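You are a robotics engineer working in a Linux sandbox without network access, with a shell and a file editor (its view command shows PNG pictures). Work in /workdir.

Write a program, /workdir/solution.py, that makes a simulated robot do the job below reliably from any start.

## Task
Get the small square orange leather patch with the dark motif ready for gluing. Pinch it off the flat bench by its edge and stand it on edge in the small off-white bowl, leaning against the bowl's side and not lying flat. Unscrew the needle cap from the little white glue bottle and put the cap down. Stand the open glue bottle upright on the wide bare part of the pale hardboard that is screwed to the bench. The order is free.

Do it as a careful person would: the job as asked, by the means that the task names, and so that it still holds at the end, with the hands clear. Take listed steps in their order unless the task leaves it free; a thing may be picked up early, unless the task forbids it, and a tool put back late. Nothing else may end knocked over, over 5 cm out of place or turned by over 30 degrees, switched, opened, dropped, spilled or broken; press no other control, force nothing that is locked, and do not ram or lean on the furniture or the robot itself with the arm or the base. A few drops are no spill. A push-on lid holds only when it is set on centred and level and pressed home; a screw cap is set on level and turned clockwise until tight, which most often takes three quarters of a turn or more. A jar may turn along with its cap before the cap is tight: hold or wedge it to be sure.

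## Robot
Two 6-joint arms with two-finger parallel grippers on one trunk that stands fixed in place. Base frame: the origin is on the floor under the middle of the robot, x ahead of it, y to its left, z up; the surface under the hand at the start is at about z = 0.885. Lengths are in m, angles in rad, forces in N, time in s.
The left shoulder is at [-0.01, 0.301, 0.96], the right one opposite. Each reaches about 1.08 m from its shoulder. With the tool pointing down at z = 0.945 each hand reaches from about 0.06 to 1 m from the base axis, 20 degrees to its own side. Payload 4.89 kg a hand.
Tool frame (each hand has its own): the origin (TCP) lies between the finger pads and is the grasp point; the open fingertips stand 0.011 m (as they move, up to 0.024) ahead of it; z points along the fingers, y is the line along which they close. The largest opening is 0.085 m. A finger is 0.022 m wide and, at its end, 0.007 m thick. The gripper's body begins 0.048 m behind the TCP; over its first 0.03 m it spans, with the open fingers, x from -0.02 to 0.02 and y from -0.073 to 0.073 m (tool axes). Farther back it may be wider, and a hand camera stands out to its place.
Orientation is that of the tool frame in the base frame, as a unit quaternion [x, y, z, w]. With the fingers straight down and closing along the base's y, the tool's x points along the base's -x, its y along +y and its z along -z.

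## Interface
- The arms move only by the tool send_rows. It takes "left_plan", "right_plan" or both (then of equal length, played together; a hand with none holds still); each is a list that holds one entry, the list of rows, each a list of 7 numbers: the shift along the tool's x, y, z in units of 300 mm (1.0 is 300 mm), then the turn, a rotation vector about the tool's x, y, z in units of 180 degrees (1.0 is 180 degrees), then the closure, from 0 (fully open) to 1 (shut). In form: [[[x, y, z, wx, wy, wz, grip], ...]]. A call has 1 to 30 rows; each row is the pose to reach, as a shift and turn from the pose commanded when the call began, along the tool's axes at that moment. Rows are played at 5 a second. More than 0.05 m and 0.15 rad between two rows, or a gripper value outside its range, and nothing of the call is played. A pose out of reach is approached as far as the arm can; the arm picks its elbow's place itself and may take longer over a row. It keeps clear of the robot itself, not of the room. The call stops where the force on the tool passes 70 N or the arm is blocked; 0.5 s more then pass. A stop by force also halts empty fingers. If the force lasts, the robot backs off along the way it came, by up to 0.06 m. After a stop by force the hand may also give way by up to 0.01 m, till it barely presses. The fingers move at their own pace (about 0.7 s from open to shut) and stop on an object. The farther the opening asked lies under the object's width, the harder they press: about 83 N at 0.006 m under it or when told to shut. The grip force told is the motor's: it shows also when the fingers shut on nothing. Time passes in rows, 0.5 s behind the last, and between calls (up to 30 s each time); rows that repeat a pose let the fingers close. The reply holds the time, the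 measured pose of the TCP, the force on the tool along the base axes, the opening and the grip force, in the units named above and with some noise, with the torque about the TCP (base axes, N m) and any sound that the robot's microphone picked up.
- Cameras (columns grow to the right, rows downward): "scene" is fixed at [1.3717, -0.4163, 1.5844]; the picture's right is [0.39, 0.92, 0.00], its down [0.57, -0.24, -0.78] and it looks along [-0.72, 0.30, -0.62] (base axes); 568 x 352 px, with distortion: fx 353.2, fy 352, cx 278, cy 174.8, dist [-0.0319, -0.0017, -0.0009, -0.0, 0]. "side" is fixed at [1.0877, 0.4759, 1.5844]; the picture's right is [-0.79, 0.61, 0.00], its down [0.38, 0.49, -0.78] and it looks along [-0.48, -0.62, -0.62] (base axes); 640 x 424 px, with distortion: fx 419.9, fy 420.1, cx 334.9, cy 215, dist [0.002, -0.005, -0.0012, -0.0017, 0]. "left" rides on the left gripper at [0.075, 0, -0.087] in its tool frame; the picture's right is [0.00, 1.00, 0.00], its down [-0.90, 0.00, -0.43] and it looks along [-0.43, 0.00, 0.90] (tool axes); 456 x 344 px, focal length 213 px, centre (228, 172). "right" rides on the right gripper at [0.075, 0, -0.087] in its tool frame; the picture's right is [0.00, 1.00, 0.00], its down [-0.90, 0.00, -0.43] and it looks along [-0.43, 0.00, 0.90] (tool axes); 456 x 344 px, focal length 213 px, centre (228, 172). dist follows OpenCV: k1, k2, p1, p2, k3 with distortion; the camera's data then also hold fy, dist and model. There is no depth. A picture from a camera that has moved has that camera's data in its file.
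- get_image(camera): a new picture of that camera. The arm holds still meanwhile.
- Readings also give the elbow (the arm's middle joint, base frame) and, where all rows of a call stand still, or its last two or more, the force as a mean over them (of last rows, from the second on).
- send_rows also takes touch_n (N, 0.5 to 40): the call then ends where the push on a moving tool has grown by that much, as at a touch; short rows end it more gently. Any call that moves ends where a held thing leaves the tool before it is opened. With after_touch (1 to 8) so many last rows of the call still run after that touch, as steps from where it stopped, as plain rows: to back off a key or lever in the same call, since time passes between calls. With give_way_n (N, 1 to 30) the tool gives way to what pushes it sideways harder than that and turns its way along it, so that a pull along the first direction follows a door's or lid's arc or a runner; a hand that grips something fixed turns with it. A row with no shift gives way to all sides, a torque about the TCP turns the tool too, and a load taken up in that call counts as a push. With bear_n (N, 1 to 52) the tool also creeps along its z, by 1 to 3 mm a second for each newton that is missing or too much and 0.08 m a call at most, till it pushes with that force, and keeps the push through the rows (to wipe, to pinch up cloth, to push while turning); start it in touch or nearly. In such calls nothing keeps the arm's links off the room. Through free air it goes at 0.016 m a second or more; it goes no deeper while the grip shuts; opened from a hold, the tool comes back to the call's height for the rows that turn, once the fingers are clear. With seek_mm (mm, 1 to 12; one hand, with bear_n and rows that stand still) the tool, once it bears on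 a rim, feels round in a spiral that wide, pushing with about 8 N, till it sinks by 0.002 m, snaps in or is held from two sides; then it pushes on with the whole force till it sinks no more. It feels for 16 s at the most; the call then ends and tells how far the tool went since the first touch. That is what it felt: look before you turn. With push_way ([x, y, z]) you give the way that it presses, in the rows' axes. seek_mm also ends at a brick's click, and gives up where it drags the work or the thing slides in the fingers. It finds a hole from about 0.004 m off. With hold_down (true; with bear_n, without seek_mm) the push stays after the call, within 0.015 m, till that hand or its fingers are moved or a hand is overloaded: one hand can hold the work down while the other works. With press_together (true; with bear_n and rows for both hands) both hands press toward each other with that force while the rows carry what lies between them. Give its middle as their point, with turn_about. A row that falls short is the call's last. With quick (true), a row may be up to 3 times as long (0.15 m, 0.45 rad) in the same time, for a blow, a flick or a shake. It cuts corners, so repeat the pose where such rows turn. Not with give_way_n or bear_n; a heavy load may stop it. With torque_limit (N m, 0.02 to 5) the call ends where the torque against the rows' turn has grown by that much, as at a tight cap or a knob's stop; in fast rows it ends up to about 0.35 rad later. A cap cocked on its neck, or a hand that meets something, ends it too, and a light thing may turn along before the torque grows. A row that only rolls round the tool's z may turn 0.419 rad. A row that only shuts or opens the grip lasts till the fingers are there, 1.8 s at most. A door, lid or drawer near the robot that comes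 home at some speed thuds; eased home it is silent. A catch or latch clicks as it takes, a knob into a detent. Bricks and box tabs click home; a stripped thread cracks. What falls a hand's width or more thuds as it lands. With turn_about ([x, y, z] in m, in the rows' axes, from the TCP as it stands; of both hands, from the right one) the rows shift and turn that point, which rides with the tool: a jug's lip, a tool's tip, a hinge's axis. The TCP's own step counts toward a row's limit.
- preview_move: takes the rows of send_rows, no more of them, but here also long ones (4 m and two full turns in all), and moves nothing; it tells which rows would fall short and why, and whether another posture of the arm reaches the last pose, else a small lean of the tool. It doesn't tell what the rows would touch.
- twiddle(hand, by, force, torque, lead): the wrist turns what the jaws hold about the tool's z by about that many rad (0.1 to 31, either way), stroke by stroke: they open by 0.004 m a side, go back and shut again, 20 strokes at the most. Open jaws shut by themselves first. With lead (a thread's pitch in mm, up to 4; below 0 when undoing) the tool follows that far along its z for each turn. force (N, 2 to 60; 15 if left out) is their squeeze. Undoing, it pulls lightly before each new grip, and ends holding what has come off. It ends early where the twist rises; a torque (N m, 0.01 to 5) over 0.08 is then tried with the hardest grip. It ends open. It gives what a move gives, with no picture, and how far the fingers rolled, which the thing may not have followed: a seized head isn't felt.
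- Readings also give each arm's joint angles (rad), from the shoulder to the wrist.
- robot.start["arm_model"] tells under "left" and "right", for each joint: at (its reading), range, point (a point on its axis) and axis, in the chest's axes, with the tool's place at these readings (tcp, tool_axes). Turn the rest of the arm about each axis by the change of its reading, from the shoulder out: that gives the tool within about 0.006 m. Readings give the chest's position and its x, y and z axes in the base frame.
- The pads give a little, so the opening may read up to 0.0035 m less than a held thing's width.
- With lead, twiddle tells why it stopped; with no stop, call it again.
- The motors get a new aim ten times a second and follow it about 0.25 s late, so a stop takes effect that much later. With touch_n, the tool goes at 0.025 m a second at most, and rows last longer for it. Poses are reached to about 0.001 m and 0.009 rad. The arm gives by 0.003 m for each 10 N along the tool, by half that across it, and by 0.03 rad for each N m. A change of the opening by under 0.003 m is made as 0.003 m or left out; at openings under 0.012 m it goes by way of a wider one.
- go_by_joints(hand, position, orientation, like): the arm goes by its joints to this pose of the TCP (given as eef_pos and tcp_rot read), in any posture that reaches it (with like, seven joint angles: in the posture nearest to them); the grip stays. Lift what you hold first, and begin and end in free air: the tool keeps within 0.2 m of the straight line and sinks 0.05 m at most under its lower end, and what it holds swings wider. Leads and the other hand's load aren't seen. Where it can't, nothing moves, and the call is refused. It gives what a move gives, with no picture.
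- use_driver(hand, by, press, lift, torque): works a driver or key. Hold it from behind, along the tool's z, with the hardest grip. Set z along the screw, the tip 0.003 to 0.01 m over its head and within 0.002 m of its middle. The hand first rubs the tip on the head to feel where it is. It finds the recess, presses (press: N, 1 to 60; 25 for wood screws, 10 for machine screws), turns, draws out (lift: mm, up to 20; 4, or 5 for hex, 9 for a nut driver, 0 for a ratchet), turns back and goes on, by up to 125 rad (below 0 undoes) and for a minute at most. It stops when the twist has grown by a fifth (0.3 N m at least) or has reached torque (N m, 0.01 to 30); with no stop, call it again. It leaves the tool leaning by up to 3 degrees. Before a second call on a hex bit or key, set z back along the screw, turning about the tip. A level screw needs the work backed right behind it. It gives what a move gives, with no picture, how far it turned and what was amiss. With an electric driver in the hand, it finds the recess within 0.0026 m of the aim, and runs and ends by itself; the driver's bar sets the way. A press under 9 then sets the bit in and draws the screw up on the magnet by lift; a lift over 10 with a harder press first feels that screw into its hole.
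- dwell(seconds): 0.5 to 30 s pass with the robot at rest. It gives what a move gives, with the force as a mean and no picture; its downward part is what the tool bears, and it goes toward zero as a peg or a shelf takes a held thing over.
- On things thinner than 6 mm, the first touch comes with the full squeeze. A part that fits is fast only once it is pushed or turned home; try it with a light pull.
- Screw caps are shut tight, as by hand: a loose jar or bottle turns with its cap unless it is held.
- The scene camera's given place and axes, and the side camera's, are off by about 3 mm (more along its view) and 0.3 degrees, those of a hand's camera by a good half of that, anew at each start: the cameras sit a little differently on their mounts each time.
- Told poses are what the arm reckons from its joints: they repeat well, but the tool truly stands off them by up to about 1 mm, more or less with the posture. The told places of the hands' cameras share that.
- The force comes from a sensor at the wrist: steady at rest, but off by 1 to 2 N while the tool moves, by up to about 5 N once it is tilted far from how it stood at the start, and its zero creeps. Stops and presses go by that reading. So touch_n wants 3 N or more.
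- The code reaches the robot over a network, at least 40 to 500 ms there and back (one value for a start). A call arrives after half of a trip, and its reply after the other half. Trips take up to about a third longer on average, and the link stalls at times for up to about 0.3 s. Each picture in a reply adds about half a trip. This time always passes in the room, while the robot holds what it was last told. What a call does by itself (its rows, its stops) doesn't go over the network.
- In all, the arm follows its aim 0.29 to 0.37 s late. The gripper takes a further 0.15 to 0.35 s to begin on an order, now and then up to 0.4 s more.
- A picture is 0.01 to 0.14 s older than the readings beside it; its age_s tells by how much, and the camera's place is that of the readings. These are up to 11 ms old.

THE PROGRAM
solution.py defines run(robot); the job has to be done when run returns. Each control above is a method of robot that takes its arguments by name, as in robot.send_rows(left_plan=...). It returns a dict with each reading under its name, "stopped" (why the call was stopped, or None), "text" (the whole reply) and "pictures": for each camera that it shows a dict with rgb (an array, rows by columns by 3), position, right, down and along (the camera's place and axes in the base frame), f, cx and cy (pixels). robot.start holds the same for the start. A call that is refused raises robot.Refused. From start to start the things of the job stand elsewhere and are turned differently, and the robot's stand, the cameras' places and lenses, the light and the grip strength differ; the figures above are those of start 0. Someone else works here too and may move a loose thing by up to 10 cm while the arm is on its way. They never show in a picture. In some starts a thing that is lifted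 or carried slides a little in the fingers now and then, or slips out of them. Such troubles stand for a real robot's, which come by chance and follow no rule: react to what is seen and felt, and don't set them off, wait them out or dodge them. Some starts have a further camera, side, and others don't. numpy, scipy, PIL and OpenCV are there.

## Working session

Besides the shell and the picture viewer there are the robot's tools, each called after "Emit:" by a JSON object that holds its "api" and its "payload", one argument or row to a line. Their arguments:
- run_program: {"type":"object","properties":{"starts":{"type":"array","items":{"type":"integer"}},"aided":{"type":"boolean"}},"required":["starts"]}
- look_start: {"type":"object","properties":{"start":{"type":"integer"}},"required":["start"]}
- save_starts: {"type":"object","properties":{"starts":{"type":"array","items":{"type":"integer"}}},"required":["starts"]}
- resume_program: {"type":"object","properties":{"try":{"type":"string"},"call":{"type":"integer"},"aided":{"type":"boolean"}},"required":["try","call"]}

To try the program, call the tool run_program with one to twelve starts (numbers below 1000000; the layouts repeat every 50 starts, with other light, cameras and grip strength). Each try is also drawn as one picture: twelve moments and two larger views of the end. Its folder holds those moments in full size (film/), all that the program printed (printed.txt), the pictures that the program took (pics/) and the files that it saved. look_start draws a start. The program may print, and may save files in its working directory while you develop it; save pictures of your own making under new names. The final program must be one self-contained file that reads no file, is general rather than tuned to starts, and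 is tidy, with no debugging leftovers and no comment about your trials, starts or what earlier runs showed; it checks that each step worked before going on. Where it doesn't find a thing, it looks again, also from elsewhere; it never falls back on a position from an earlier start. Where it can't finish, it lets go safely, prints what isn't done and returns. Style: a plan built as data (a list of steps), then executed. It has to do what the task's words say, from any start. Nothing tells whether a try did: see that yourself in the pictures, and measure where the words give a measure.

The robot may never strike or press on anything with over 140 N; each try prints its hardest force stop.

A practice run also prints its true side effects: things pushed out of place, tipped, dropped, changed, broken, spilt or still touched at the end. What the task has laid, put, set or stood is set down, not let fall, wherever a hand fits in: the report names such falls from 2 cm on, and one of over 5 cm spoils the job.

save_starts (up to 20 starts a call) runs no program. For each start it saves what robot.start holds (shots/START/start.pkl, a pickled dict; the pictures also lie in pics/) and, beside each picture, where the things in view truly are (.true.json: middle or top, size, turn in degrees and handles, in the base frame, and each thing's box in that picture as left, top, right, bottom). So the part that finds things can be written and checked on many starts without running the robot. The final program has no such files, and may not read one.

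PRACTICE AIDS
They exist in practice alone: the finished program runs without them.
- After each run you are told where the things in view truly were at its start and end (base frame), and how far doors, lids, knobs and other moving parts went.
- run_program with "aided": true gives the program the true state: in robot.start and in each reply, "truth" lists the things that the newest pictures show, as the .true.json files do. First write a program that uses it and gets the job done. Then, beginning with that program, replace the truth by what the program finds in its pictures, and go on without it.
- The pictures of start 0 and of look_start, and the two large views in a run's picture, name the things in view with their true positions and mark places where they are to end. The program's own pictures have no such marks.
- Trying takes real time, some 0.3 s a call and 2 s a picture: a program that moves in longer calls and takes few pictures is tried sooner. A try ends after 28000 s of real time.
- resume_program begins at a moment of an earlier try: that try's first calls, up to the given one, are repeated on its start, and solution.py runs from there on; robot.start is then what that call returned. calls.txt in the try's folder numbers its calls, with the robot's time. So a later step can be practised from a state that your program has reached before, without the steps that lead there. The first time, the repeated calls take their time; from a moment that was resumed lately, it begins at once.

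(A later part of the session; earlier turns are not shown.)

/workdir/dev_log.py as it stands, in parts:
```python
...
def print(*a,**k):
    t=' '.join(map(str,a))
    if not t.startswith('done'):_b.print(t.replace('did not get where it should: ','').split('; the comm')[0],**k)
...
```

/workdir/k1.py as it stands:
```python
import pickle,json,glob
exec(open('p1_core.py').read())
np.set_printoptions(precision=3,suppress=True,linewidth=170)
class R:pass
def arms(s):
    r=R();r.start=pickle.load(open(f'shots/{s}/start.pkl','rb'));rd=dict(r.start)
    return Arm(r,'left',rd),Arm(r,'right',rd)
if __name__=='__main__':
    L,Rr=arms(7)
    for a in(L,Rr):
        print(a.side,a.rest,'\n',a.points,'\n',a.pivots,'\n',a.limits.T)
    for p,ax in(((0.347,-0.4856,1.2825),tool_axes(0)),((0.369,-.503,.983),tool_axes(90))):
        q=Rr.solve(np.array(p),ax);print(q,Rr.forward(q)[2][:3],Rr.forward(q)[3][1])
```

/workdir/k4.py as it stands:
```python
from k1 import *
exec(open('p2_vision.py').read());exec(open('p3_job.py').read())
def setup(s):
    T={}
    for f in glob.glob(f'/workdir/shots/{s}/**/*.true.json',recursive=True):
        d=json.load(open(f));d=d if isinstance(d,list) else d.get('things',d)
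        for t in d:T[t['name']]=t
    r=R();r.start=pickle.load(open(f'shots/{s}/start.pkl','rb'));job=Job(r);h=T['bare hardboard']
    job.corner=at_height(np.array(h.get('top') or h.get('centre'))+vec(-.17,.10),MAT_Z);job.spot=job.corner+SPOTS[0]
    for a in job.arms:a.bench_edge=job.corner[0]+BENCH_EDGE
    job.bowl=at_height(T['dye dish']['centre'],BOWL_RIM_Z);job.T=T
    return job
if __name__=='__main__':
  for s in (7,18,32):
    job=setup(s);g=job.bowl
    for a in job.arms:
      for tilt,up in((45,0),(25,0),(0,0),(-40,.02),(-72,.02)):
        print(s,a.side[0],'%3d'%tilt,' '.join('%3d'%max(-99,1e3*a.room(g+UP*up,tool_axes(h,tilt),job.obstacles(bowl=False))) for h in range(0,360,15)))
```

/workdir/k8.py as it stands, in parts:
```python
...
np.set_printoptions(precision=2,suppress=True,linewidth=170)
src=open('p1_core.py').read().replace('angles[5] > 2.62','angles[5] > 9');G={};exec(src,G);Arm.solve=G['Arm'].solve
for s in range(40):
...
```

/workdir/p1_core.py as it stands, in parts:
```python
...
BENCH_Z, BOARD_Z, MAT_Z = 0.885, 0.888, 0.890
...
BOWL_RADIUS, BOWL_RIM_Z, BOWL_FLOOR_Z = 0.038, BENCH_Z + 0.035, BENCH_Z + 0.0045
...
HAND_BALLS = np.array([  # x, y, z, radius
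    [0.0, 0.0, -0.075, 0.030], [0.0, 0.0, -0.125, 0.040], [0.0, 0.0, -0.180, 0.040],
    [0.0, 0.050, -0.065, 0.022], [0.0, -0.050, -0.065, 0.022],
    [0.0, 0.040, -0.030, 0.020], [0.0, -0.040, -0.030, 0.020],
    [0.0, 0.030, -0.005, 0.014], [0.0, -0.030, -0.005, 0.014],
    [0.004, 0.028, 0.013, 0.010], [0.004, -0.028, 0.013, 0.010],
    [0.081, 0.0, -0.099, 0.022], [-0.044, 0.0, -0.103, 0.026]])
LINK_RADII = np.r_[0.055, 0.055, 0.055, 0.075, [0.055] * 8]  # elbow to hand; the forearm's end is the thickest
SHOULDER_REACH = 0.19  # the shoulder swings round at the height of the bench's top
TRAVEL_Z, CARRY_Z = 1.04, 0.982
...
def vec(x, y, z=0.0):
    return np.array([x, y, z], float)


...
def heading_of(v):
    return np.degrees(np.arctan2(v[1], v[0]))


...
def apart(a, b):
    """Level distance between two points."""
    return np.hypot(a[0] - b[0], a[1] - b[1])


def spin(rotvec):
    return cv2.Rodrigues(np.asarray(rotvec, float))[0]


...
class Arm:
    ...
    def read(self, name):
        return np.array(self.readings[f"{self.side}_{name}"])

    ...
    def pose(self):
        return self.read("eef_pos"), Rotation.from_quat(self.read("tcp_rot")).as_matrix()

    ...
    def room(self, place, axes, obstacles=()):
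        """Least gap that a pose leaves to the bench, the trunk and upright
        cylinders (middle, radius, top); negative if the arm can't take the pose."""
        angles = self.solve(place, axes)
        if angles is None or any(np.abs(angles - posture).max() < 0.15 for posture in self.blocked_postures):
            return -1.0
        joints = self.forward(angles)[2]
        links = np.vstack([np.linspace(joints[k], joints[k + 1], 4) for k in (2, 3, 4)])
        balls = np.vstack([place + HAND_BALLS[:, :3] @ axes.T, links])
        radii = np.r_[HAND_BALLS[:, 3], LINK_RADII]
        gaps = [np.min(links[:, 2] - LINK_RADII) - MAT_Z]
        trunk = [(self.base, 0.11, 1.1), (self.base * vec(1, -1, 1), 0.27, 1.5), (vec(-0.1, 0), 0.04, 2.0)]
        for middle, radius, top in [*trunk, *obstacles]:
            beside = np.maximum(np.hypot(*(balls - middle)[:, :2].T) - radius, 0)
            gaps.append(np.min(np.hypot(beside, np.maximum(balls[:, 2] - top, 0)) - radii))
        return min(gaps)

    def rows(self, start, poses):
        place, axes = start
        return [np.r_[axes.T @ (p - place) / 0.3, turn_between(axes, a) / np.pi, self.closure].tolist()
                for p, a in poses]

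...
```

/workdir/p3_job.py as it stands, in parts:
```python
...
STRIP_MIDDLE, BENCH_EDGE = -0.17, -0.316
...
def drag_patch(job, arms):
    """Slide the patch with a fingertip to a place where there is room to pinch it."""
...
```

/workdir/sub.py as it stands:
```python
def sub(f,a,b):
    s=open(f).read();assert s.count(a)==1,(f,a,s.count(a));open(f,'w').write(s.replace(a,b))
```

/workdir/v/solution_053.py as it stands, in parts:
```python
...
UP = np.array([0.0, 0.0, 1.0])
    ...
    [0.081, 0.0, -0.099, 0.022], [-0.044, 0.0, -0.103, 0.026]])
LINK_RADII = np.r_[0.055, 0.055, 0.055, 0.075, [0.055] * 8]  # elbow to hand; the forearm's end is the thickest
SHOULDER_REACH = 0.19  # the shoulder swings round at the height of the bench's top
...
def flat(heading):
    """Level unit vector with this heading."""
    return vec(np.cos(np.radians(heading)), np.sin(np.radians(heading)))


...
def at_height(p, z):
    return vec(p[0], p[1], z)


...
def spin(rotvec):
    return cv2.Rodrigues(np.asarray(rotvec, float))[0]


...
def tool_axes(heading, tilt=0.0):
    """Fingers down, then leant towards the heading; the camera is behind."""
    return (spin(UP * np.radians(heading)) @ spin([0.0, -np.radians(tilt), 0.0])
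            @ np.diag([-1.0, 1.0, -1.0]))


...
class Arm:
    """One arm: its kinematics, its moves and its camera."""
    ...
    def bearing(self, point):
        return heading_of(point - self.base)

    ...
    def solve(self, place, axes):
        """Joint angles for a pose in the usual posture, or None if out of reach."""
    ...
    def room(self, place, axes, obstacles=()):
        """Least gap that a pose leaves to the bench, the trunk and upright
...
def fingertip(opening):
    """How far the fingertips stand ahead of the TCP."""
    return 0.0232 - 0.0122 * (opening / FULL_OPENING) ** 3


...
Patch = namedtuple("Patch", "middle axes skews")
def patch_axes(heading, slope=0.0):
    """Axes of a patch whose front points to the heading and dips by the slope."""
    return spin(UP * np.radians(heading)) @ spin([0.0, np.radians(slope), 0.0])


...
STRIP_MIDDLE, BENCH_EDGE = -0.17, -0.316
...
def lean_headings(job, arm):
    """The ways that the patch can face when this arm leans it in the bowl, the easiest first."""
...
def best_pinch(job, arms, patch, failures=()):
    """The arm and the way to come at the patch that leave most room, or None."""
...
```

Emit:
{"api": "run_program", "payload": {
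  "starts": [442,492,440,441,443,444,445,446,447,448,449,450]
}}

```text
start 442: the program ran to its end; ended at 428 s after 203 calls; force stops 0; side effects: none; picture: runs/053_start442/film.png
truly, at the start (base frame, m): square leather patch middle [0.288, 0.106, 0.886], turned -134.0 degrees; dye dish middle [0.259, -0.22, 0.903], turned 91.0 degrees; glue bottle middle [0.888, 0.141, 0.923], turned -90.0 degrees; bare hardboard top [0.66, -0.375, 0.888], turned -90.0 degrees; camouflage wallet blank middle [0.678, -0.104, 0.892], turned -104.0 degrees; rosette tooling stamp middle [0.625, -0.506, 0.893], turned -90.0 degrees; lever punch ram middle [0.66, -0.625, 1.066], slid to -0.0 (shut 0.0, open 0.036); leather pocket strip middle [0.653, 0.084, 0.89], turned -86.0 degrees; leather pocket strip middle [0.656, 0.075, 0.892], turned -90.0 degrees
truly, at the end (base frame, m): square leather patch middle [0.254, -0.248, 0.913], turned -173.0 degrees; dye dish middle [0.258, -0.223, 0.903], turned 93.0 degrees; glue bottle middle [0.59, -0.345, 0.921], turned -128.0 degrees; bare hardboard top [0.66, -0.375, 0.888], turned -90.0 degrees; lever punch ram middle [0.66, -0.625, 1.066], slid to -0.0 (shut 0.0, open 0.036); lever punch lever middle [0.688, -0.679, 1.221], turned to -0.0 degrees (shut 0.0, open 90.0); rosette tooling stamp middle [0.625, -0.506, 0.893], turned -90.0 degrees; rotary tool middle [0.626, 0.397, 0.9], turned -6.0 degrees; needle cap middle [0.671, -0.341, 0.908], turned -128.0 degrees; rounded leather panel middle [0.63, 0.263, 0.891], turned -89.0 degrees; rounded leather panel middle [0.636, 0.256, 0.893], turned -86.0 degrees; rounded leather panel middle [0.647, 0.247, 0.894], turned -83.0 degrees; rounded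 leather panel middle [0.646, 0.242, 0.896], turned -85.0 degrees; sanding drum middle [0.726, 0.385, 0.9], turned to 0.0 degrees (shut 0.0, open 360.0)
truly, parts that move: lever punch ram slides from 0 (shut) to 36 (open) mm: -0 at the start, -0 to -0 on the way, -0 at the end; sanding drum turns from 0 (shut) to 360 (open) degrees: 0 at the start, 0 to 0 on the way, 0 at the end; lever punch lever turns from 0 (shut) to 90 (open) degrees: -0 at the start, -0 to -0 on the way, -0 at the end
done: find the bare part of the hardboard
done: stand the glue bottle on the hardboard
done: unscrew the cap
done: put the cap down without letting it fall
done: lean the patch in the bowl

start 492: the program ran to its end; ended at 523 s after 217 calls; force stops 0; side effects: none; picture: runs/053_start492/film.png
truly, at the start (base frame, m): square leather patch middle [0.288, 0.106, 0.886], turned -134.0 degrees; dye dish middle [0.259, -0.22, 0.903], turned 91.0 degrees; glue bottle middle [0.888, 0.141, 0.923], turned -90.0 degrees; bare hardboard top [0.66, -0.375, 0.888], turned -90.0 degrees; rounded leather panel middle [0.646, 0.242, 0.896], turned -85.0 degrees; rounded leather panel middle [0.636, 0.256, 0.893], turned -86.0 degrees; rounded leather panel middle [0.63, 0.263, 0.891], turned -89.0 degrees; rounded leather panel middle [0.647, 0.247, 0.894], turned -83.0 degrees; leather pocket strip middle [0.653, 0.084, 0.89], turned -86.0 degrees; leather pocket strip middle [0.656, 0.075, 0.892], turned -90.0 degrees; rotary tool middle [0.626, 0.397, 0.9], turned -6.0 degrees; leather pocket strip middle [0.667, 0.062, 0.895], turned -98.0 degrees; leather pocket strip middle [0.665, 0.063, 0.894], turned -98.0 degrees; sanding drum middle [0.726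, 0.385, 0.9], turned to 0.0 degrees (shut 0.0, open 360.0); grid mat middle [0.729, 0.05, 0.889], turned -90.0 degrees; camouflage wallet blank middle [0.678, -0.104, 0.892], turned -104.0 degrees
truly, at the end (base frame, m): square leather patch middle [0.254, -0.247, 0.913], turned -173.0 degrees; dye dish middle [0.257, -0.223, 0.903], turned 93.0 degrees; glue bottle middle [0.587, -0.344, 0.921], turned -129.0 degrees; bare hardboard top [0.66, -0.375, 0.888], turned -90.0 degrees; lever punch ram middle [0.66, -0.625, 1.066], slid to -0.0 (shut 0.0, open 0.036); lever punch lever middle [0.688, -0.679, 1.221], turned to -0.0 degrees (shut 0.0, open 90.0); rosette tooling stamp middle [0.625, -0.506, 0.893], turned -90.0 degrees; rotary tool middle [0.626, 0.397, 0.9], turned -6.0 degrees; needle cap middle [0.668, -0.34, 0.908], turned -128.0 degrees; rounded leather panel middle [0.63, 0.263, 0.891], turned -89.0 degrees; rounded leather panel middle [0.636, 0.256, 0.893], turned -86.0 degrees; rounded leather panel middle [0.647, 0.247, 0.894], turned -83.0 degrees; rounded leather panel middle [0.646, 0.242, 0.896], turned -85.0 degrees; sanding drum middle [0.726, 0.385, 0.9], turned to 0.0 degrees (shut 0.0, open 360.0)
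truly, parts that move: sanding drum turns from 0 (shut) to 360 (open) degrees: 0 at the start, 0 to 0 on the way, 0 at the end; lever punch ram slides from 0 (shut) to 36 (open) mm: -0 at the start, -0 to -0 on the way, -0 at the end; lever punch lever turns from 0 (shut) to 90 (open) degrees: -0 at the start, -0 to -0 on the way, -0 at the end
done: find the bare part of the hardboard
done: stand the glue bottle on the hardboard
done: unscrew the cap
done: put the cap down without letting it fall
done: lean the patch in the bowl

start 440: the program ran to its end; ended at 399 s after 185 calls; force stops 0; side effects: none; picture: runs/053_start440/film.png
truly, at the start (base frame, m): square leather patch middle [0.272, -0.045, 0.886], turned 8.0 degrees; dye dish middle [0.363, -0.49, 0.903], turned -141.0 degrees; glue bottle middle [0.938, 0.141, 0.923], turned -90.0 degrees; bare hardboard top [0.71, -0.375, 0.888], turned -90.0 degrees; lever punch ram middle [0.71, -0.625, 1.066], slid to -0.0 (shut 0.0, open 0.036); rosette tooling stamp middle [0.675, -0.506, 0.893], turned -90.0 degrees; leather pocket strip middle [0.703, 0.084, 0.89], turned -86.0 degrees; lever punch lever middle [0.738, -0.679, 1.221], turned to -0.0 degrees (shut 0.0, open 90.0); leather pocket strip middle [0.706, 0.075, 0.892], turned -90.0 degrees
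truly, at the end (base frame, m): square leather patch middle [0.351, -0.513, 0.913], turned 165.0 degrees; dye dish middle [0.362, -0.491, 0.903], turned -140.0 degrees; glue bottle middle [0.64, -0.341, 0.921], turned -128.0 degrees; bare hardboard top [0.71, -0.375, 0.888], turned -90.0 degrees; rotary tool switch middle [0.641, 0.401, 0.918], slid to 0.0 (shut 0.0, open 0.007); lever punch ram middle [0.71, -0.625, 1.066], slid to -0.0 (shut 0.0, open 0.036); lever punch lever middle [0.738, -0.679, 1.221], turned to -0.0 degrees (shut 0.0, open 90.0); rosette tooling stamp middle [0.675, -0.506, 0.893], turned -90.0 degrees; rotary tool middle [0.676, 0.397, 0.9], turned -6.0 degrees
truly, parts that move: lever punch ram slides from 0 (shut) to 36 (open) mm: -0 at the start, -0 to -0 on the way, -0 at the end; lever punch lever turns from 0 (shut) to 90 (open) degrees: -0 at the start, -0 to -0 on the way, -0 at the end; rotary tool switch slides from 0 (shut) to 7 (open) mm: 0 at the start, 0 to 0 on the way, 0 at the end; sanding drum turns from 0 (shut) to 360 (open) degrees: 0 at the start, 0 to 0 on the way, 0 at the end; gauge foot slides from 0 (shut) to 16 (open) mm: -0 at the start, -0 to -0 on the way, -0 at the end; gauge lift key slides from 0 (shut) to 16 (open) mm: -0 at the start, -0 to -0 on the way, -0 at the end
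done: find the bare part of the hardboard
done: stand the glue bottle on the hardboard
done: unscrew the cap
done: put the cap down without letting it fall
done: lean the patch in the bowl

start 441: the program ran to its end; ended at 453 s after 196 calls; force stops 0; side effects: none; picture: runs/053_start441/film.png
truly, at the start (base frame, m): square leather patch middle [0.458, 0.14, 0.886], turned 54.0 degrees; dye dish middle [0.375, -0.267, 0.903], turned 68.0 degrees; glue bottle middle [0.988, 0.191, 0.923], turned -90.0 degrees; bare hardboard top [0.76, -0.325, 0.888], turned -90.0 degrees; rounded leather panel middle [0.746, 0.292, 0.896], turned -85.0 degrees; rounded leather panel middle [0.736, 0.306, 0.893], turned -86.0 degrees; rounded leather panel middle [0.73, 0.313, 0.891], turned -89.0 degrees; leather pocket strip middle [0.753, 0.134, 0.89], turned -86.0 degrees; rounded leather panel middle [0.747, 0.297, 0.894], turned -83.0 degrees; leather pocket strip middle [0.756, 0.125, 0.892], turned -90.0 degrees; camouflage wallet blank middle [0.778, -0.054, 0.892], turned -104.0 degrees; leather pocket strip middle [0.765, 0.113, 0.894], turned -98.0 degrees; leather pocket strip middle [0.767, 0.112, 0.895], turned -98.0 degrees; rosette tooling stamp middle [0.725, -0.456, 0.893], turned -90.0 degrees; rotary tool middle [0.726, 0.447, 0.9], turned -6.0 degrees; grid mat middle [0.829, 0.1, 0.889], turned -90.0 degrees
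truly, at the end (base frame, m): square leather patch middle [0.361, -0.288, 0.912], turned -9.0 degrees; dye dish middle [0.373, -0.267, 0.903], turned 69.0 degrees; glue bottle middle [0.692, -0.29, 0.921], turned -127.0 degrees; bare hardboard top [0.76, -0.325, 0.888], turned -90.0 degrees; lever punch ram middle [0.76, -0.575, 1.066], slid to -0.0 (shut 0.0, open 0.036); lever punch lever middle [0.788, -0.629, 1.221], turned to -0.0 degrees (shut 0.0, open 90.0); rosette tooling stamp middle [0.725, -0.456, 0.893], turned -90.0 degrees; rotary tool middle [0.726, 0.447, 0.9], turned -6.0 degrees
truly, parts that move: lever punch ram slides from 0 (shut) to 36 (open) mm: -0 at the start, -0 to -0 on the way, -0 at the end; lever punch lever turns from 0 (shut) to 90 (open) degrees: -0 at the start, -0 to -0 on the way, -0 at the end; sanding drum turns from 0 (shut) to 360 (open) degrees: 0 at the start, 0 to 0 on the way, 0 at the end; rotary tool switch slides from 0 (shut) to 7 (open) mm: 0 at the start, 0 to 0 on the way, 0 at the end; top drawer slides from 0 (shut) to 475 (open) mm: 0 at the start, 0 to 0 on the way, 0 at the end
done: find the bare part of the hardboard
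done: stand the glue bottle on the hardboard
done: unscrew the cap
done: put the cap down without letting it fall
done: lean the patch in the bowl

start 443: the program ran to its end; ended at 409 s after 190 calls; force stops 0; side effects: none; picture: runs/053_start443/film.png
truly, at the start (base frame, m): square leather patch middle [0.298, -0.232, 0.886], turned 79.0 degrees; dye dish middle [0.487, -0.415, 0.903], turned 154.0 degrees; glue bottle middle [0.938, 0.191, 0.923], turned -90.0 degrees; bare hardboard top [0.71, -0.325, 0.888], turned -90.0 degrees; leather pocket strip middle [0.703, 0.134, 0.89], turned -86.0 degrees; leather pocket strip middle [0.706, 0.125, 0.892], turned -90.0 degrees; leather pocket strip middle [0.715, 0.113, 0.894], turned -98.0 degrees; leather pocket strip middle [0.717, 0.112, 0.895], turned -98.0 degrees; rounded leather panel middle [0.696, 0.292, 0.896], turned -85.0 degrees; rounded leather panel middle [0.697, 0.297, 0.894], turned -83.0 degrees; rounded leather panel middle [0.686, 0.306, 0.893], turned -86.0 degrees; rounded leather panel middle [0.68, 0.313, 0.891], turned -89.0 degrees; grid mat middle [0.779, 0.1, 0.889], turned -90.0 degrees; camouflage wallet blank middle [0.728, -0.054, 0.892], turned -104.0 degrees; lever punch ram middle [0.71, -0.575, 1.066], slid to -0.0 (shut 0.0, open 0.036); rotary tool switch middle [0.641, 0.451, 0.918], slid to 0.0 (shut 0.0, open 0.007)
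truly, at the end (base frame, m): square leather patch middle [0.5, -0.438, 0.912], turned 52.0 degrees; dye dish middle [0.488, -0.417, 0.903], turned 155.0 degrees; glue bottle middle [0.639, -0.29, 0.921], turned -129.0 degrees; bare hardboard top [0.71, -0.325, 0.888], turned -90.0 degrees; lever punch ram middle [0.71, -0.575, 1.066], slid to -0.0 (shut 0.0, open 0.036); rotary tool switch middle [0.641, 0.451, 0.918], slid to 0.0 (shut 0.0, open 0.007); lever punch lever middle [0.738, -0.629, 1.221], turned to -0.0 degrees (shut 0.0, open 90.0); rosette tooling stamp middle [0.675, -0.456, 0.893], turned -90.0 degrees; rotary tool middle [0.676, 0.447, 0.9], turned -6.0 degrees; rounded leather panel middle [0.68, 0.313, 0.891], turned -89.0 degrees; rounded leather panel middle [0.686, 0.306, 0.893], turned -86.0 degrees
truly, parts that move: lever punch ram slides from 0 (shut) to 36 (open) mm: -0 at the start, -0 to -0 on the way, -0 at the end; rotary tool switch slides from 0 (shut) to 7 (open) mm: 0 at the start, 0 to 0 on the way, 0 at the end; lever punch lever turns from 0 (shut) to 90 (open) degrees: -0 at the start, -0 to -0 on the way, -0 at the end; sanding drum turns from 0 (shut) to 360 (open) degrees: 0 at the start, 0 to 0 on the way, 0 at the end; gauge foot slides from 0 (shut) to 16 (open) mm: -0 at the start, -0 to -0 on the way, -0 at the end
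done: find the bare part of the hardboard
done: stand the glue bottle on the hardboard
done: unscrew the cap
done: put the cap down without letting it fall
done: lean the patch in the bowl

start 444: the program ran to its end; ended at 419 s after 194 calls; force stops 0; side effects: none; picture: runs/053_start444/film.png
truly, at the start (base frame, m): square leather patch middle [0.491, 0.178, 0.886], turned -49.0 degrees; dye dish middle [0.502, -0.294, 0.903], turned -50.0 degrees; glue bottle middle [0.988, 0.191, 0.923], turned -90.0 degrees; bare hardboard top [0.76, -0.325, 0.888], turned -90.0 degrees; camouflage wallet blank middle [0.778, -0.054, 0.892], turned -104.0 degrees; rosette tooling stamp middle [0.725, -0.456, 0.893], turned -90.0 degrees
truly, at the end (base frame, m): square leather patch middle [0.524, -0.311, 0.913], turned -112.0 degrees; dye dish middle [0.504, -0.296, 0.903], turned -52.0 degrees; glue bottle middle [0.69, -0.29, 0.921], turned -128.0 degrees; bare hardboard top [0.76, -0.325, 0.888], turned -90.0 degrees; lever punch ram middle [0.76, -0.575, 1.066], slid to -0.0 (shut 0.0, open 0.036); lever punch lever middle [0.788, -0.629, 1.221], turned to -0.0 degrees (shut 0.0, open 90.0); rotary tool middle [0.726, 0.447, 0.9], turned -6.0 degrees; rosette tooling stamp middle [0.725, -0.456, 0.893], turned -90.0 degrees
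truly, parts that move: lever punch ram slides from 0 (shut) to 36 (open) mm: -0 at the start, -0 to -0 on the way, -0 at the end; lever punch lever turns from 0 (shut) to 90 (open) degrees: -0 at the start, -0 to -0 on the way, -0 at the end; sanding drum turns from 0 (shut) to 360 (open) degrees: 0 at the start, 0 to 0 on the way, 0 at the end; top drawer slides from 0 (shut) to 475 (open) mm: 0 at the start, 0 to 0 on the way, 0 at the end
done: find the bare part of the hardboard
done: stand the glue bottle on the hardboard
done: unscrew the cap
done: put the cap down without letting it fall
done: lean the patch in the bowl

start 445: the program ran to its end; ended at 381 s after 186 calls; force stops 0; side effects: none; picture: runs/053_start445/film.png
truly, at the start (base frame, m): square leather patch middle [0.335, -0.195, 0.886], turned -65.0 degrees; dye dish middle [0.433, -0.059, 0.903], turned 134.0 degrees; glue bottle middle [0.938, 0.141, 0.923], turned -90.0 degrees; bare hardboard top [0.71, -0.375, 0.888], turned -90.0 degrees; rosette tooling stamp middle [0.675, -0.506, 0.893], turned -90.0 degrees; rounded leather panel middle [0.695, 0.242, 0.896], turned -85.0 degrees; rounded leather panel middle [0.68, 0.263, 0.891], turned -89.0 degrees; rounded leather panel middle [0.686, 0.256, 0.893], turned -86.0 degrees; leather pocket strip middle [0.703, 0.084, 0.89], turned -86.0 degrees; rounded leather panel middle [0.697, 0.247, 0.894], turned -83.0 degrees; leather pocket strip middle [0.706, 0.075, 0.892], turned -90.0 degrees; lever punch ram middle [0.71, -0.625, 1.066], slid to -0.0 (shut 0.0, open 0.036); leather pocket strip middle [0.715, 0.063, 0.894], turned -98.0 degrees; leather pocket strip middle [0.717, 0.063, 0.895],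 turned -98.0 degrees; camouflage wallet blank middle [0.728, -0.104, 0.892], turned -104.0 degrees; rotary tool switch middle [0.641, 0.401, 0.918], slid to 0.0 (shut 0.0, open 0.007)
truly, at the end (base frame, m): square leather patch middle [0.461, -0.058, 0.913], turned -73.0 degrees; dye dish middle [0.436, -0.059, 0.903], turned 135.0 degrees; glue bottle middle [0.638, -0.342, 0.921], turned -128.0 degrees; bare hardboard top [0.71, -0.375, 0.888], turned -90.0 degrees; lever punch ram middle [0.71, -0.625, 1.066], slid to -0.0 (shut 0.0, open 0.036); rotary tool switch middle [0.641, 0.401, 0.918], slid to 0.0 (shut 0.0, open 0.007); lever punch lever middle [0.738, -0.679, 1.221], turned to -0.0 degrees (shut 0.0, open 90.0); rosette tooling stamp middle [0.675, -0.506, 0.893], turned -90.0 degrees; rotary tool middle [0.676, 0.397, 0.9], turned -6.0 degrees
truly, parts that move: lever punch ram slides from 0 (shut) to 36 (open) mm: -0 at the start, -0 to -0 on the way, -0 at the end; rotary tool switch slides from 0 (shut) to 7 (open) mm: 0 at the start, 0 to 0 on the way, 0 at the end; lever punch lever turns from 0 (shut) to 90 (open) degrees: -0 at the start, -0 to -0 on the way, -0 at the end; sanding drum turns from 0 (shut) to 360 (open) degrees: 0 at the start, 0 to 0 on the way, 0 at the end
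done: find the bare part of the hardboard
done: stand the glue bottle on the hardboard
done: unscrew the cap
done: put the cap down without letting it fall
done: lean the patch in the bowl

start 446: the program ran to its end; ended at 452 s after 191 calls; force stops 0; side effects: none; picture: runs/053_start446/film.png
truly, at the start (base frame, m): square leather patch middle [0.487, 0.088, 0.886], turned -84.0 degrees; dye dish middle [0.409, -0.288, 0.903], turned 38.0 degrees; glue bottle middle [0.938, 0.191, 0.923], turned -90.0 degrees; bare hardboard top [0.71, -0.325, 0.888], turned -90.0 degrees; rounded leather panel middle [0.696, 0.292, 0.896], turned -85.0 degrees; rounded leather panel middle [0.686, 0.306, 0.893], turned -86.0 degrees; rounded leather panel middle [0.68, 0.313, 0.891], turned -89.0 degrees; rounded leather panel middle [0.697, 0.297, 0.894], turned -83.0 degrees; leather pocket strip middle [0.703, 0.134, 0.89], turned -86.0 degrees; leather pocket strip middle [0.706, 0.125, 0.892], turned -90.0 degrees; leather pocket strip middle [0.715, 0.113, 0.894], turned -98.0 degrees; leather pocket strip middle [0.717, 0.112, 0.895], turned -98.0 degrees; rotary tool middle [0.676, 0.447, 0.9], turned -6.0 degrees; lever punch ram middle [0.71, -0.575, 1.066], slid to -0.0 (shut 0.0, open 0.036); rosette tooling stamp middle [0.675, -0.456, 0.893], turned -90.0 degrees; grid mat middle [0.779, 0.1, 0.889], turned -90.0 degrees
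truly, at the end (base frame, m): square leather patch middle [0.424, -0.312, 0.913], turned -133.0 degrees; dye dish middle [0.411, -0.291, 0.903], turned 35.0 degrees; glue bottle middle [0.64, -0.288, 0.921], turned -129.0 degrees; bare hardboard top [0.71, -0.325, 0.888], turned -90.0 degrees; lever punch ram middle [0.71, -0.575, 1.066], slid to -0.0 (shut 0.0, open 0.036); lever punch lever middle [0.738, -0.629, 1.221], turned to -0.0 degrees (shut 0.0, open 90.0); rotary tool middle [0.676, 0.447, 0.9], turned -6.0 degrees; rosette tooling stamp middle [0.675, -0.456, 0.893], turned -90.0 degrees; rounded leather panel middle [0.68, 0.313, 0.891], turned -89.0 degrees; rounded leather panel middle [0.686, 0.306, 0.893], turned -86.0 degrees
truly, parts that move: lever punch ram slides from 0 (shut) to 36 (open) mm: -0 at the start, -0 to -0 on the way, -0 at the end; lever punch lever turns from 0 (shut) to 90 (open) degrees: -0 at the start, -0 to -0 on the way, -0 at the end; sanding drum turns from 0 (shut) to 360 (open) degrees: 0 at the start, 0 to 0 on the way, 0 at the end; top drawer slides from 0 (shut) to 475 (open) mm: 0 at the start, 0 to 0 on the way, 0 at the end
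done: find the bare part of the hardboard
done: stand the glue bottle on the hardboard
done: unscrew the cap
done: put the cap down without letting it fall
done: lean the patch in the bowl

start 447: the program ran to its end; ended at 775 s after 332 calls; force stops 0; side effects: none; picture: runs/053_start447/film.png
truly, at the start (base frame, m): square leather patch middle [0.219, 0.177, 0.886], turned -162.0 degrees; dye dish middle [0.305, -0.355, 0.903], turned -145.0 degrees; glue bottle middle [0.888, 0.141, 0.923], turned -90.0 degrees; bare hardboard top [0.66, -0.375, 0.888], turned -90.0 degrees; rounded leather panel middle [0.646, 0.242, 0.896], turned -85.0 degrees; rounded leather panel middle [0.636, 0.256, 0.893], turned -86.0 degrees; rounded leather panel middle [0.63, 0.263, 0.891], turned -89.0 degrees; rounded leather panel middle [0.647, 0.247, 0.894], turned -83.0 degrees; rotary tool switch middle [0.591, 0.401, 0.918], slid to 0.0 (shut 0.0, open 0.007); camouflage wallet blank middle [0.678, -0.104, 0.892], turned -104.0 degrees; leather pocket strip middle [0.653, 0.084, 0.89], turned -86.0 degrees; leather pocket strip middle [0.656, 0.075, 0.892], turned -90.0 degrees; leather pocket strip middle [0.665, 0.063, 0.894], turned -98.0 degrees; leather pocket strip middle [0.667, 0.062, 0.895], turned -98.0 degrees; rotary tool middle [0.626, 0.397, 0.9], turned -6.0 degrees; rosette tooling stamp middle [0.625, -0.506, 0.893], turned -90.0 degrees
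truly, at the end (base frame, m): square leather patch middle [0.219, 0.177, 0.886], turned -162.0 degrees; dye dish middle [0.305, -0.355, 0.903], turned -145.0 degrees; glue bottle middle [0.586, -0.345, 0.921], turned -129.0 degrees; bare hardboard top [0.66, -0.375, 0.888], turned -90.0 degrees; lever punch ram middle [0.66, -0.625, 1.066], slid to -0.0 (shut 0.0, open 0.036); lever punch lever middle [0.688, -0.679, 1.221], turned to -0.0 degrees (shut 0.0, open 90.0); rosette tooling stamp middle [0.625, -0.506, 0.893], turned -90.0 degrees; rotary tool middle [0.626, 0.397, 0.9], turned -6.0 degrees; needle cap middle [0.669, -0.34, 0.908], turned -125.0 degrees; rounded leather panel middle [0.63, 0.263, 0.891], turned -89.0 degrees; rounded leather panel middle [0.636, 0.256, 0.893], turned -86.0 degrees; rounded leather panel middle [0.647, 0.247, 0.894], turned -83.0 degrees; rounded leather panel middle [0.646, 0.242, 0.896], turned -85.0 degrees; sanding drum middle [0.726, 0.385, 0.9], turned to 0.0 degrees (shut 0.0, open 360.0)
truly, parts that move: rotary tool switch slides from 0 (shut) to 7 (open) mm: 0 at the start, 0 to 0 on the way, 0 at the end; lever punch ram slides from 0 (shut) to 36 (open) mm: -0 at the start, -0 to -0 on the way, -0 at the end; lever punch lever turns from 0 (shut) to 90 (open) degrees: -0 at the start, -0 to -0 on the way, -0 at the end; sanding drum turns from 0 (shut) to 360 (open) degrees: 0 at the start, 0 to 0 on the way, 0 at the end; top drawer slides from 0 (shut) to 475 (open) mm: 0 at the start, 0 to 0 on the way, 0 at the end
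pinch_patch: there is no room to pinch the patch
pinch_patch: there is no room to pinch the patch
pinch_patch: there is no room to pinch the patch
pinch_patch: there is no room to pinch the patch
pinch_patch: there is no room to pinch the patch
pinch_patch: there is no room to pinch the patch
pinch_patch: there is no room to pinch the patch
pinch_patch: there is no room to pinch the patch
pinch_patch: there is no room to pinch the patch
pinch_patch: there is no room to pinch the patch
pinch_patch: there is no room to pinch the patch
pinch_patch: there is no room to pinch the patch
pinch_patch: there is no room to pinch the patch
pinch_patch: there is no room to pinch the patch
pinch_patch: there is no room to pinch the patch
pinch_patch: there is no room to pinch the patch
done: find the bare part of the hardboard
done: stand the glue bottle on the hardboard
done: unscrew the cap
done: put the cap down without letting it fall
NOT DONE: lean the patch in the bowl

start 448: the program ran to its end; ended at 392 s after 193 calls; force stops 0; side effects: none; picture: runs/053_start448/film.png
truly, at the start (base frame, m): square leather patch middle [0.285, -0.016, 0.886], turned -81.0 degrees; dye dish middle [0.422, -0.086, 0.903], turned -130.0 degrees; glue bottle middle [0.938, 0.091, 0.923], turned -90.0 degrees; bare hardboard top [0.71, -0.425, 0.888], turned -90.0 degrees; camouflage wallet blank middle [0.728, -0.154, 0.892], turned -104.0 degrees; leather pocket strip middle [0.717, 0.012, 0.895], turned -98.0 degrees; leather pocket strip middle [0.715, 0.013, 0.894], turned -98.0 degrees; leather pocket strip middle [0.706, 0.025, 0.892], turned -90.0 degrees; leather pocket strip middle [0.703, 0.034, 0.89], turned -86.0 degrees
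truly, at the end (base frame, m): square leather patch middle [0.444, -0.07, 0.912], turned 151.0 degrees; dye dish middle [0.425, -0.085, 0.903], turned -129.0 degrees; glue bottle middle [0.643, -0.394, 0.921], turned -129.0 degrees; bare hardboard top [0.71, -0.425, 0.888], turned -90.0 degrees; lever punch ram middle [0.71, -0.675, 1.066], slid to -0.0 (shut 0.0, open 0.036); rosette tooling stamp middle [0.675, -0.556, 0.893], turned -90.0 degrees; rotary tool middle [0.676, 0.347, 0.9], turned -6.0 degrees; lever punch lever middle [0.738, -0.729, 1.221], turned to -0.0 degrees (shut 0.0, open 90.0); needle cap middle [0.723, -0.39, 0.908], turned -121.0 degrees
truly, parts that move: lever punch ram slides from 0 (shut) to 36 (open) mm: -0 at the start, -0 to -0 on the way, -0 at the end; lever punch lever turns from 0 (shut) to 90 (open) degrees: -0 at the start, -0 to -0 on the way, -0 at the end; sanding drum turns from 0 (shut) to 360 (open) degrees: 0 at the start, 0 to 0 on the way, 0 at the end
done: find the bare part of the hardboard
done: stand the glue bottle on the hardboard
done: unscrew the cap
done: put the cap down without letting it fall
done: lean the patch in the bowl

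start 449: the program ran to its end; ended at 408 s after 194 calls; force stops 0; side effects: none; picture: runs/053_start449/film.png
truly, at the start (base frame, m): square leather patch middle [0.274, -0.015, 0.886], turned 22.0 degrees; dye dish middle [0.413, -0.287, 0.903], turned -74.0 degrees; glue bottle middle [0.888, 0.091, 0.923], turned -90.0 degrees; bare hardboard top [0.66, -0.425, 0.888], turned -90.0 degrees; leather pocket strip middle [0.653, 0.034, 0.89], turned -86.0 degrees; leather pocket strip middle [0.656, 0.025, 0.892], turned -90.0 degrees; leather pocket strip middle [0.665, 0.013, 0.894], turned -98.0 degrees; leather pocket strip middle [0.667, 0.012, 0.895], turned -98.0 degrees; rounded leather panel middle [0.645, 0.192, 0.896], turned -85.0 degrees; rounded leather panel middle [0.636, 0.206, 0.893], turned -86.0 degrees; rounded leather panel middle [0.647, 0.197, 0.894], turned -83.0 degrees; rounded leather panel middle [0.63, 0.213, 0.891], turned -89.0 degrees; grid mat middle [0.729, 0.0, 0.889], turned -90.0 degrees; rotary tool switch middle [0.591, 0.351, 0.918], slid to 0.0 (shut 0.0, open 0.007); camouflage wallet blank middle [0.678, -0.154, 0.892], turned -104.0 degrees; rotary tool middle [0.626, 0.347, 0.9], turned -6.0 degrees
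truly, at the end (base frame, m): square leather patch middle [0.434, -0.304, 0.913], turned -115.0 degrees; dye dish middle [0.415, -0.289, 0.903], turned -75.0 degrees; glue bottle middle [0.586, -0.39, 0.921], turned -126.0 degrees; bare hardboard top [0.66, -0.425, 0.888], turned -90.0 degrees; lever punch ram middle [0.66, -0.675, 1.066], slid to -0.0 (shut 0.0, open 0.036); rosette tooling stamp middle [0.625, -0.556, 0.893], turned -90.0 degrees; lever punch lever middle [0.688, -0.729, 1.221], turned to -0.0 degrees (shut 0.0, open 90.0); rotary tool middle [0.626, 0.347, 0.9], turned -6.0 degrees; needle cap middle [0.668, -0.388, 0.908], turned -125.0 degrees
truly, parts that move: rotary tool switch slides from 0 (shut) to 7 (open) mm: 0 at the start, 0 to 0 on the way, 0 at the end; lever punch ram slides from 0 (shut) to 36 (open) mm: -0 at the start, -0 to -0 on the way, -0 at the end; lever punch lever turns from 0 (shut) to 90 (open) degrees: -0 at the start, -0 to -0 on the way, -0 at the end; sanding drum turns from 0 (shut) to 360 (open) degrees: 0 at the start, 0 to 0 on the way, 0 at the end
done: find the bare part of the hardboard
done: stand the glue bottle on the hardboard
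done: unscrew the cap
done: put the cap down without letting it fall
done: lean the patch in the bowl

start 450: the program ran to its end; ended at 440 s after 189 calls; force stops 0; side effects: none; picture: runs/053_start450/film.png
truly, at the start (base frame, m): square leather patch middle [0.518, -0.206, 0.886], turned -45.0 degrees; dye dish middle [0.361, -0.402, 0.903], turned 79.0 degrees; glue bottle middle [0.988, 0.091, 0.923], turned -90.0 degrees; bare hardboard top [0.76, -0.425, 0.888], turned -90.0 degrees; lever punch ram middle [0.76, -0.675, 1.066], slid to -0.0 (shut 0.0, open 0.036); rosette tooling stamp middle [0.725, -0.556, 0.893], turned -90.0 degrees
truly, at the end (base frame, m): square leather patch middle [0.347, -0.426, 0.913], turned 167.0 degrees; dye dish middle [0.359, -0.404, 0.903], turned 78.0 degrees; glue bottle middle [0.689, -0.397, 0.921], turned -129.0 degrees; bare hardboard top [0.76, -0.425, 0.888], turned -90.0 degrees; lever punch ram middle [0.76, -0.675, 1.066], slid to -0.0 (shut 0.0, open 0.036)
truly, parts that move: lever punch ram slides from 0 (shut) to 36 (open) mm: -0 at the start, -0 to -0 on the way, -0 at the end; sanding drum turns from 0 (shut) to 360 (open) degrees: 0 at the start, 0 to 0 on the way, 0 at the end; lever punch lever turns from 0 (shut) to 90 (open) degrees: -0 at the start, -0 to -0 on the way, -0 at the end
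done: find the bare part of the hardboard
done: stand the glue bottle on the hardboard
done: unscrew the cap
done: put the cap down without letting it fall
done: lean the patch in the bowl
```

```bash
cd /workdir; cat > k13.py <<'P'
from k4 import *
G=Arm.room.__globals__;new=G['LINK_RADII'].copy()
job=setup(47);t=job.T['square leather patch'];p=Patch(at_height(t['centre'],0.886),patch_axes(t['yaw']+42),(0,0))
print(job.corner,job.bowl,p.middle,t['yaw']+42)
start=p.middle
for name,r in (('old',np.full(12,.055)),('new',new)):
    G['LINK_RADII']=r
    arms=[a for a in job.arms if lean_headings(job,a)];print(name,[a.side for a in arms])
    for a in job.arms:
        axes, lift = tool_axes(a.bearing(start)), UP * (fingertip(0) + 0.001)
        q=a.solve(start+lift,axes)
        print(' start room',a.side,round(a.room(start+lift,axes),4),q, [int(1e3*a.room(start+lift,tool_axes(a.bearing(start)+d))) for d in range(0,360,30)])
    goals = [start + flat(way) * length for length in (0.06, 0.12) for way in range(0, 360, 30)]
    goals = [goal for goal in goals if abs(goal[0] - job.corner[0] - STRIP_MIDDLE) < 0.12]
    for twist in (0,50,-50):
        turn = spin(UP * np.radians(twist))
        ok=[g for g in goals if best_pinch(job, arms, Patch(g, turn @ p.axes, None))]
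        print(' twist',twist,[(np.round(g[:2],2).tolist(),[int(1e3*a.room(g+lift,turn@tool_axes(a.bearing(start)))) for a in job.arms]) for g in ok])
P
python3 k13.py
```

```text
[ 0.49  -0.275  0.89 ] [ 0.305 -0.355  0.92 ] [0.219 0.177 0.886] -120.0
old ['right']
 start room right -0.0346 [ 1.092  0.4    0.     1.704  2.104  1.571 -0.219] [-34, -34, -34, -34, -34, -34, -34, -34, -34, -34, -34, -34]
 start room left 0.0157 [ 0.512 -0.451  0.     2.529  2.078  1.571 -0.48 ] [15, 15, 15, 15, 15, 15, 15, -1000, 15, 15, 15, 15]
 twist 0 [([0.28, 0.07], [83, 93]), ([0.32, 0.12], [68, 88])]
 twist 50 [([0.25, 0.13], [10, 70]), ([0.34, 0.18], [31, 75]), ([0.22, 0.06], [57, 86]), ([0.28, 0.07], [70, 93]), ([0.32, 0.12], [61, 88])]
 twist -50 [([0.28, 0.18], [-12, 47]), ([0.22, 0.12], [0, 62]), ([0.25, 0.13], [8, 70]), ([0.27, 0.15], [4, 64]), ([0.34, 0.18], [32, 75]), ([0.22, 0.06], [54, 86]), ([0.28, 0.07], [68, 93]), ([0.32, 0.12], [61, 88])]
new ['right']
 start room right -0.0346 [ 1.092  0.4    0.     1.704  2.104  1.571 -0.219] [-34, -34, -34, -34, -34, -34, -34, -34, -34, -34, -34, -34]
 start room left -0.0043 [ 0.512 -0.451  0.     2.529  2.078  1.571 -0.48 ] [-4, -4, -4, -4, -4, -4, -4, -1000, -4, -4, -4, -4]
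 twist 0 [([0.28, 0.07], [83, 93]), ([0.32, 0.12], [68, 88])]
 twist 50 [([0.25, 0.13], [10, 50]), ([0.34, 0.18], [31, 69]), ([0.22, 0.06], [57, 86]), ([0.28, 0.07], [70, 93]), ([0.32, 0.12], [61, 88])]
 twist -50 [([0.28, 0.18], [-12, 27]), ([0.22, 0.12], [0, 42]), ([0.25, 0.13], [8, 50]), ([0.27, 0.15], [4, 44]), ([0.34, 0.18], [32, 69]), ([0.22, 0.06], [54, 86]), ([0.28, 0.07], [68, 93]), ([0.32, 0.12], [61, 88])]
```

View /workdir/runs/049_start47/film.png

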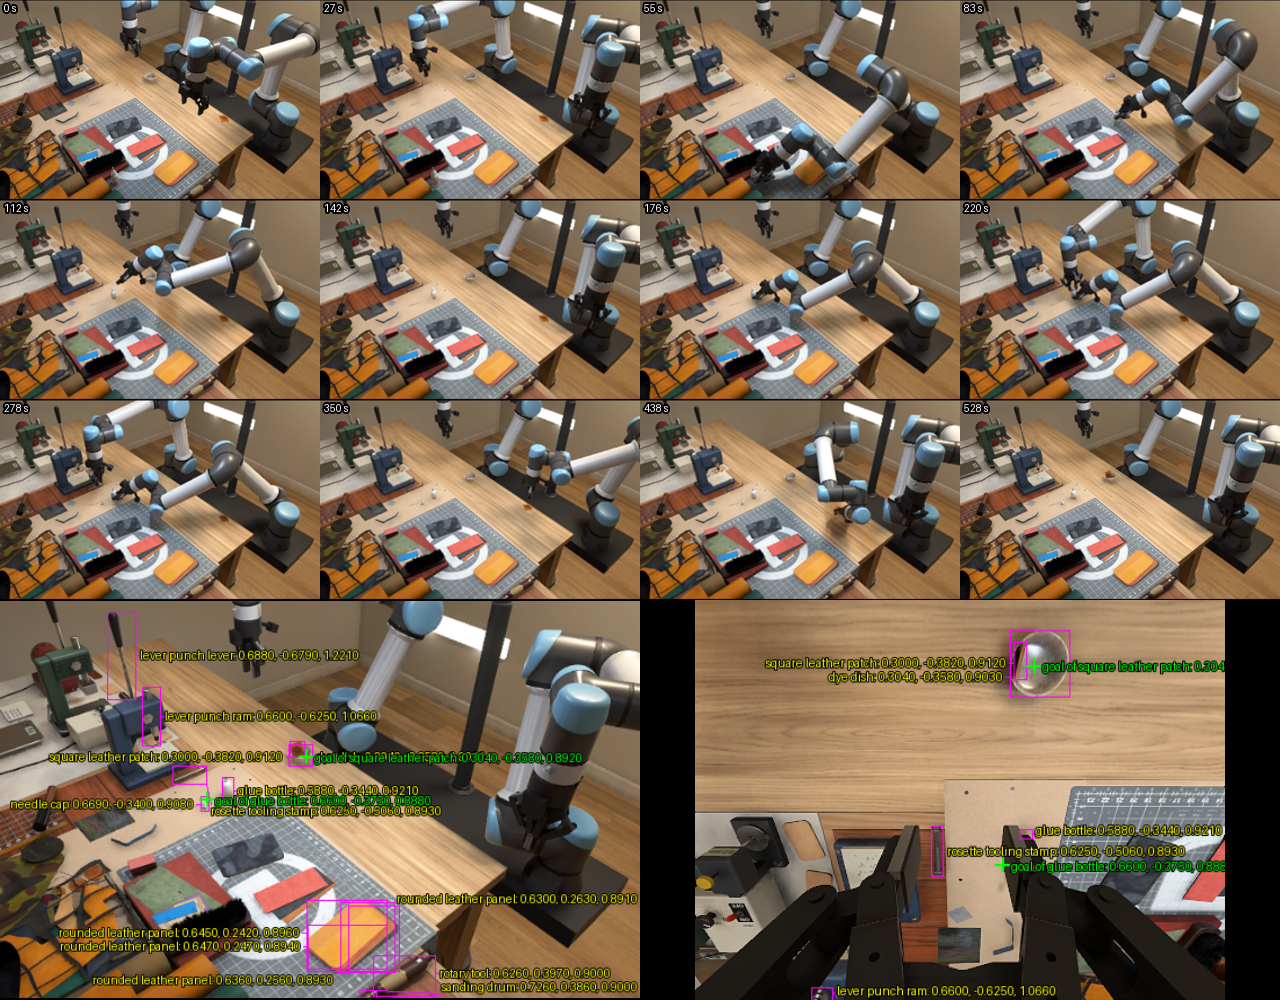

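```bash
cd /workdir && python3 - <<'P'
from sub import sub
f='p1_core.py'
sub(f,"LINK_RADII = np.r_[0.055, 0.055, 0.055, 0.075, [0.055] * 8]  # elbow to hand; the forearm's end is the thickest\n","LINK_RADIUS, FOREARM_END_RADIUS = 0.055, 0.075\n")
a=open(f).read()
i=a.index("        balls = np.vstack([place + HAND_BALLS");j=a.index("    def rows(")
a=a[:i]+'''        bench = (place, np.inf, MAT_Z)
        trunk = [(self.base, 0.11, 1.1), (self.base * vec(1, -1, 1), 0.27, 1.5), (vec(-0.1, 0), 0.04, 2.0)]
        return min(gap(place + HAND_BALLS[:, :3] @ axes.T, HAND_BALLS[:, 3], [*trunk, *obstacles]),
                   gap(links, LINK_RADIUS, [bench, *trunk, *obstacles]),
                   gap(joints[3:4], FOREARM_END_RADIUS, [bench, *obstacles]))

'''+a[j:]
open(f,'w').write(a)
sub(f,'''        """Least gap that a pose leaves to the bench, the trunk and upright
        cylinders (middle, radius, top); negative if the arm can't take the pose."""
''','''        """Least gap that a pose leaves to the bench, the trunk and the obstacles;
        negative if the arm can't take the pose, or has met something there."""
''')
sub(f,'''def spin(rotvec):''','''def gap(balls, radii, cylinders):
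    """Least distance from the balls to upright cylinders (middle, radius, top)."""
    return min(np.min(np.hypot(np.maximum(np.hypot(*(balls - middle)[:, :2].T) - radius, 0),
                               np.maximum(balls[:, 2] - top, 0)) - radii) for middle, radius, top in cylinders)


def spin(rotvec):''')
P
nproc; cat > k14.py <<'P'
import os;os.environ['OMP_NUM_THREADS']='1';os.environ['OPENBLAS_NUM_THREADS']='1'
from k4 import *
import sys,multiprocessing as mp
class Stop(Exception):pass
def true_patch(job):
    t=job.T['square leather patch'];return Patch(at_height(t['centre'],0.886),patch_axes(t['yaw']+42),(0,0))
def plan(job):
    arms=[a for a in job.arms if lean_headings(job,a)]
    if not arms:return 'nobowl'
    if best_pinch(job,arms,job.patch):return 'pinch'
    def use(a):raise Stop
    job.use=use
    try:drag_patch(job,arms)
    except Stop:return 'drag'
    except Trouble:return 'FAIL'
def one(sk):
    s,k=sk;job=setup(s);job.patch=p=true_patch(job);rng=np.random.default_rng(s*1000+k)
    for _ in range(100 if k else 0):
        d=flat(rng.uniform(0,360))*rng.uniform(.03,.1)
        if k%3:
            m=p.middle+d;job.patch=Patch(m,spin(UP*np.radians(rng.uniform(-40,40)))@p.axes,(0,0));r=.03
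        else:
            m=job.bowl=at_height(job.T['dye dish']['centre'],BOWL_RIM_Z)+d;r=.04
        x=m[0]-job.corner[0]
        if BENCH_EDGE+r<x<-.012-r and apart(job.bowl,job.patch.middle)>.08 and m[1]-job.corner[1]<.6:break
    return s,k,plan(job),np.round(job.patch.middle[:2],3).tolist(),round(heading_of(job.patch.axes[:,0])),np.round(job.bowl[:2],3).tolist(),np.round(job.corner[:2],2).tolist()
if __name__=='__main__':
    import collections
    n=int(sys.argv[1])
    with mp.Pool() as P:res=P.map(one,[(s,k) for s in range(50) for k in range(n)],chunksize=4)
    print('as laid',collections.Counter(r[2] for r in res if r[1]==0),[r[0] for r in res if r[1]==0 and r[2]!='pinch'])
    print('moved',collections.Counter(r[2] for r in res if r[1]))
    for r in res:
        if r[2] in('FAIL','nobowl'):print(r)
P
time timeout 570 python3 k14.py 13
```

```text
2
as laid Counter({'pinch': 46, 'drag': 4}) [29, 32, 42, 47]
moved Counter({'pinch': 551, 'drag': 48, 'FAIL': 1})
(47, 8, 'FAIL', [0.217, 0.208], -130, [0.305, -0.355], [0.49, -0.28])
real	2m23.740s
user	4m36.752s
sys	0m0.923s
```

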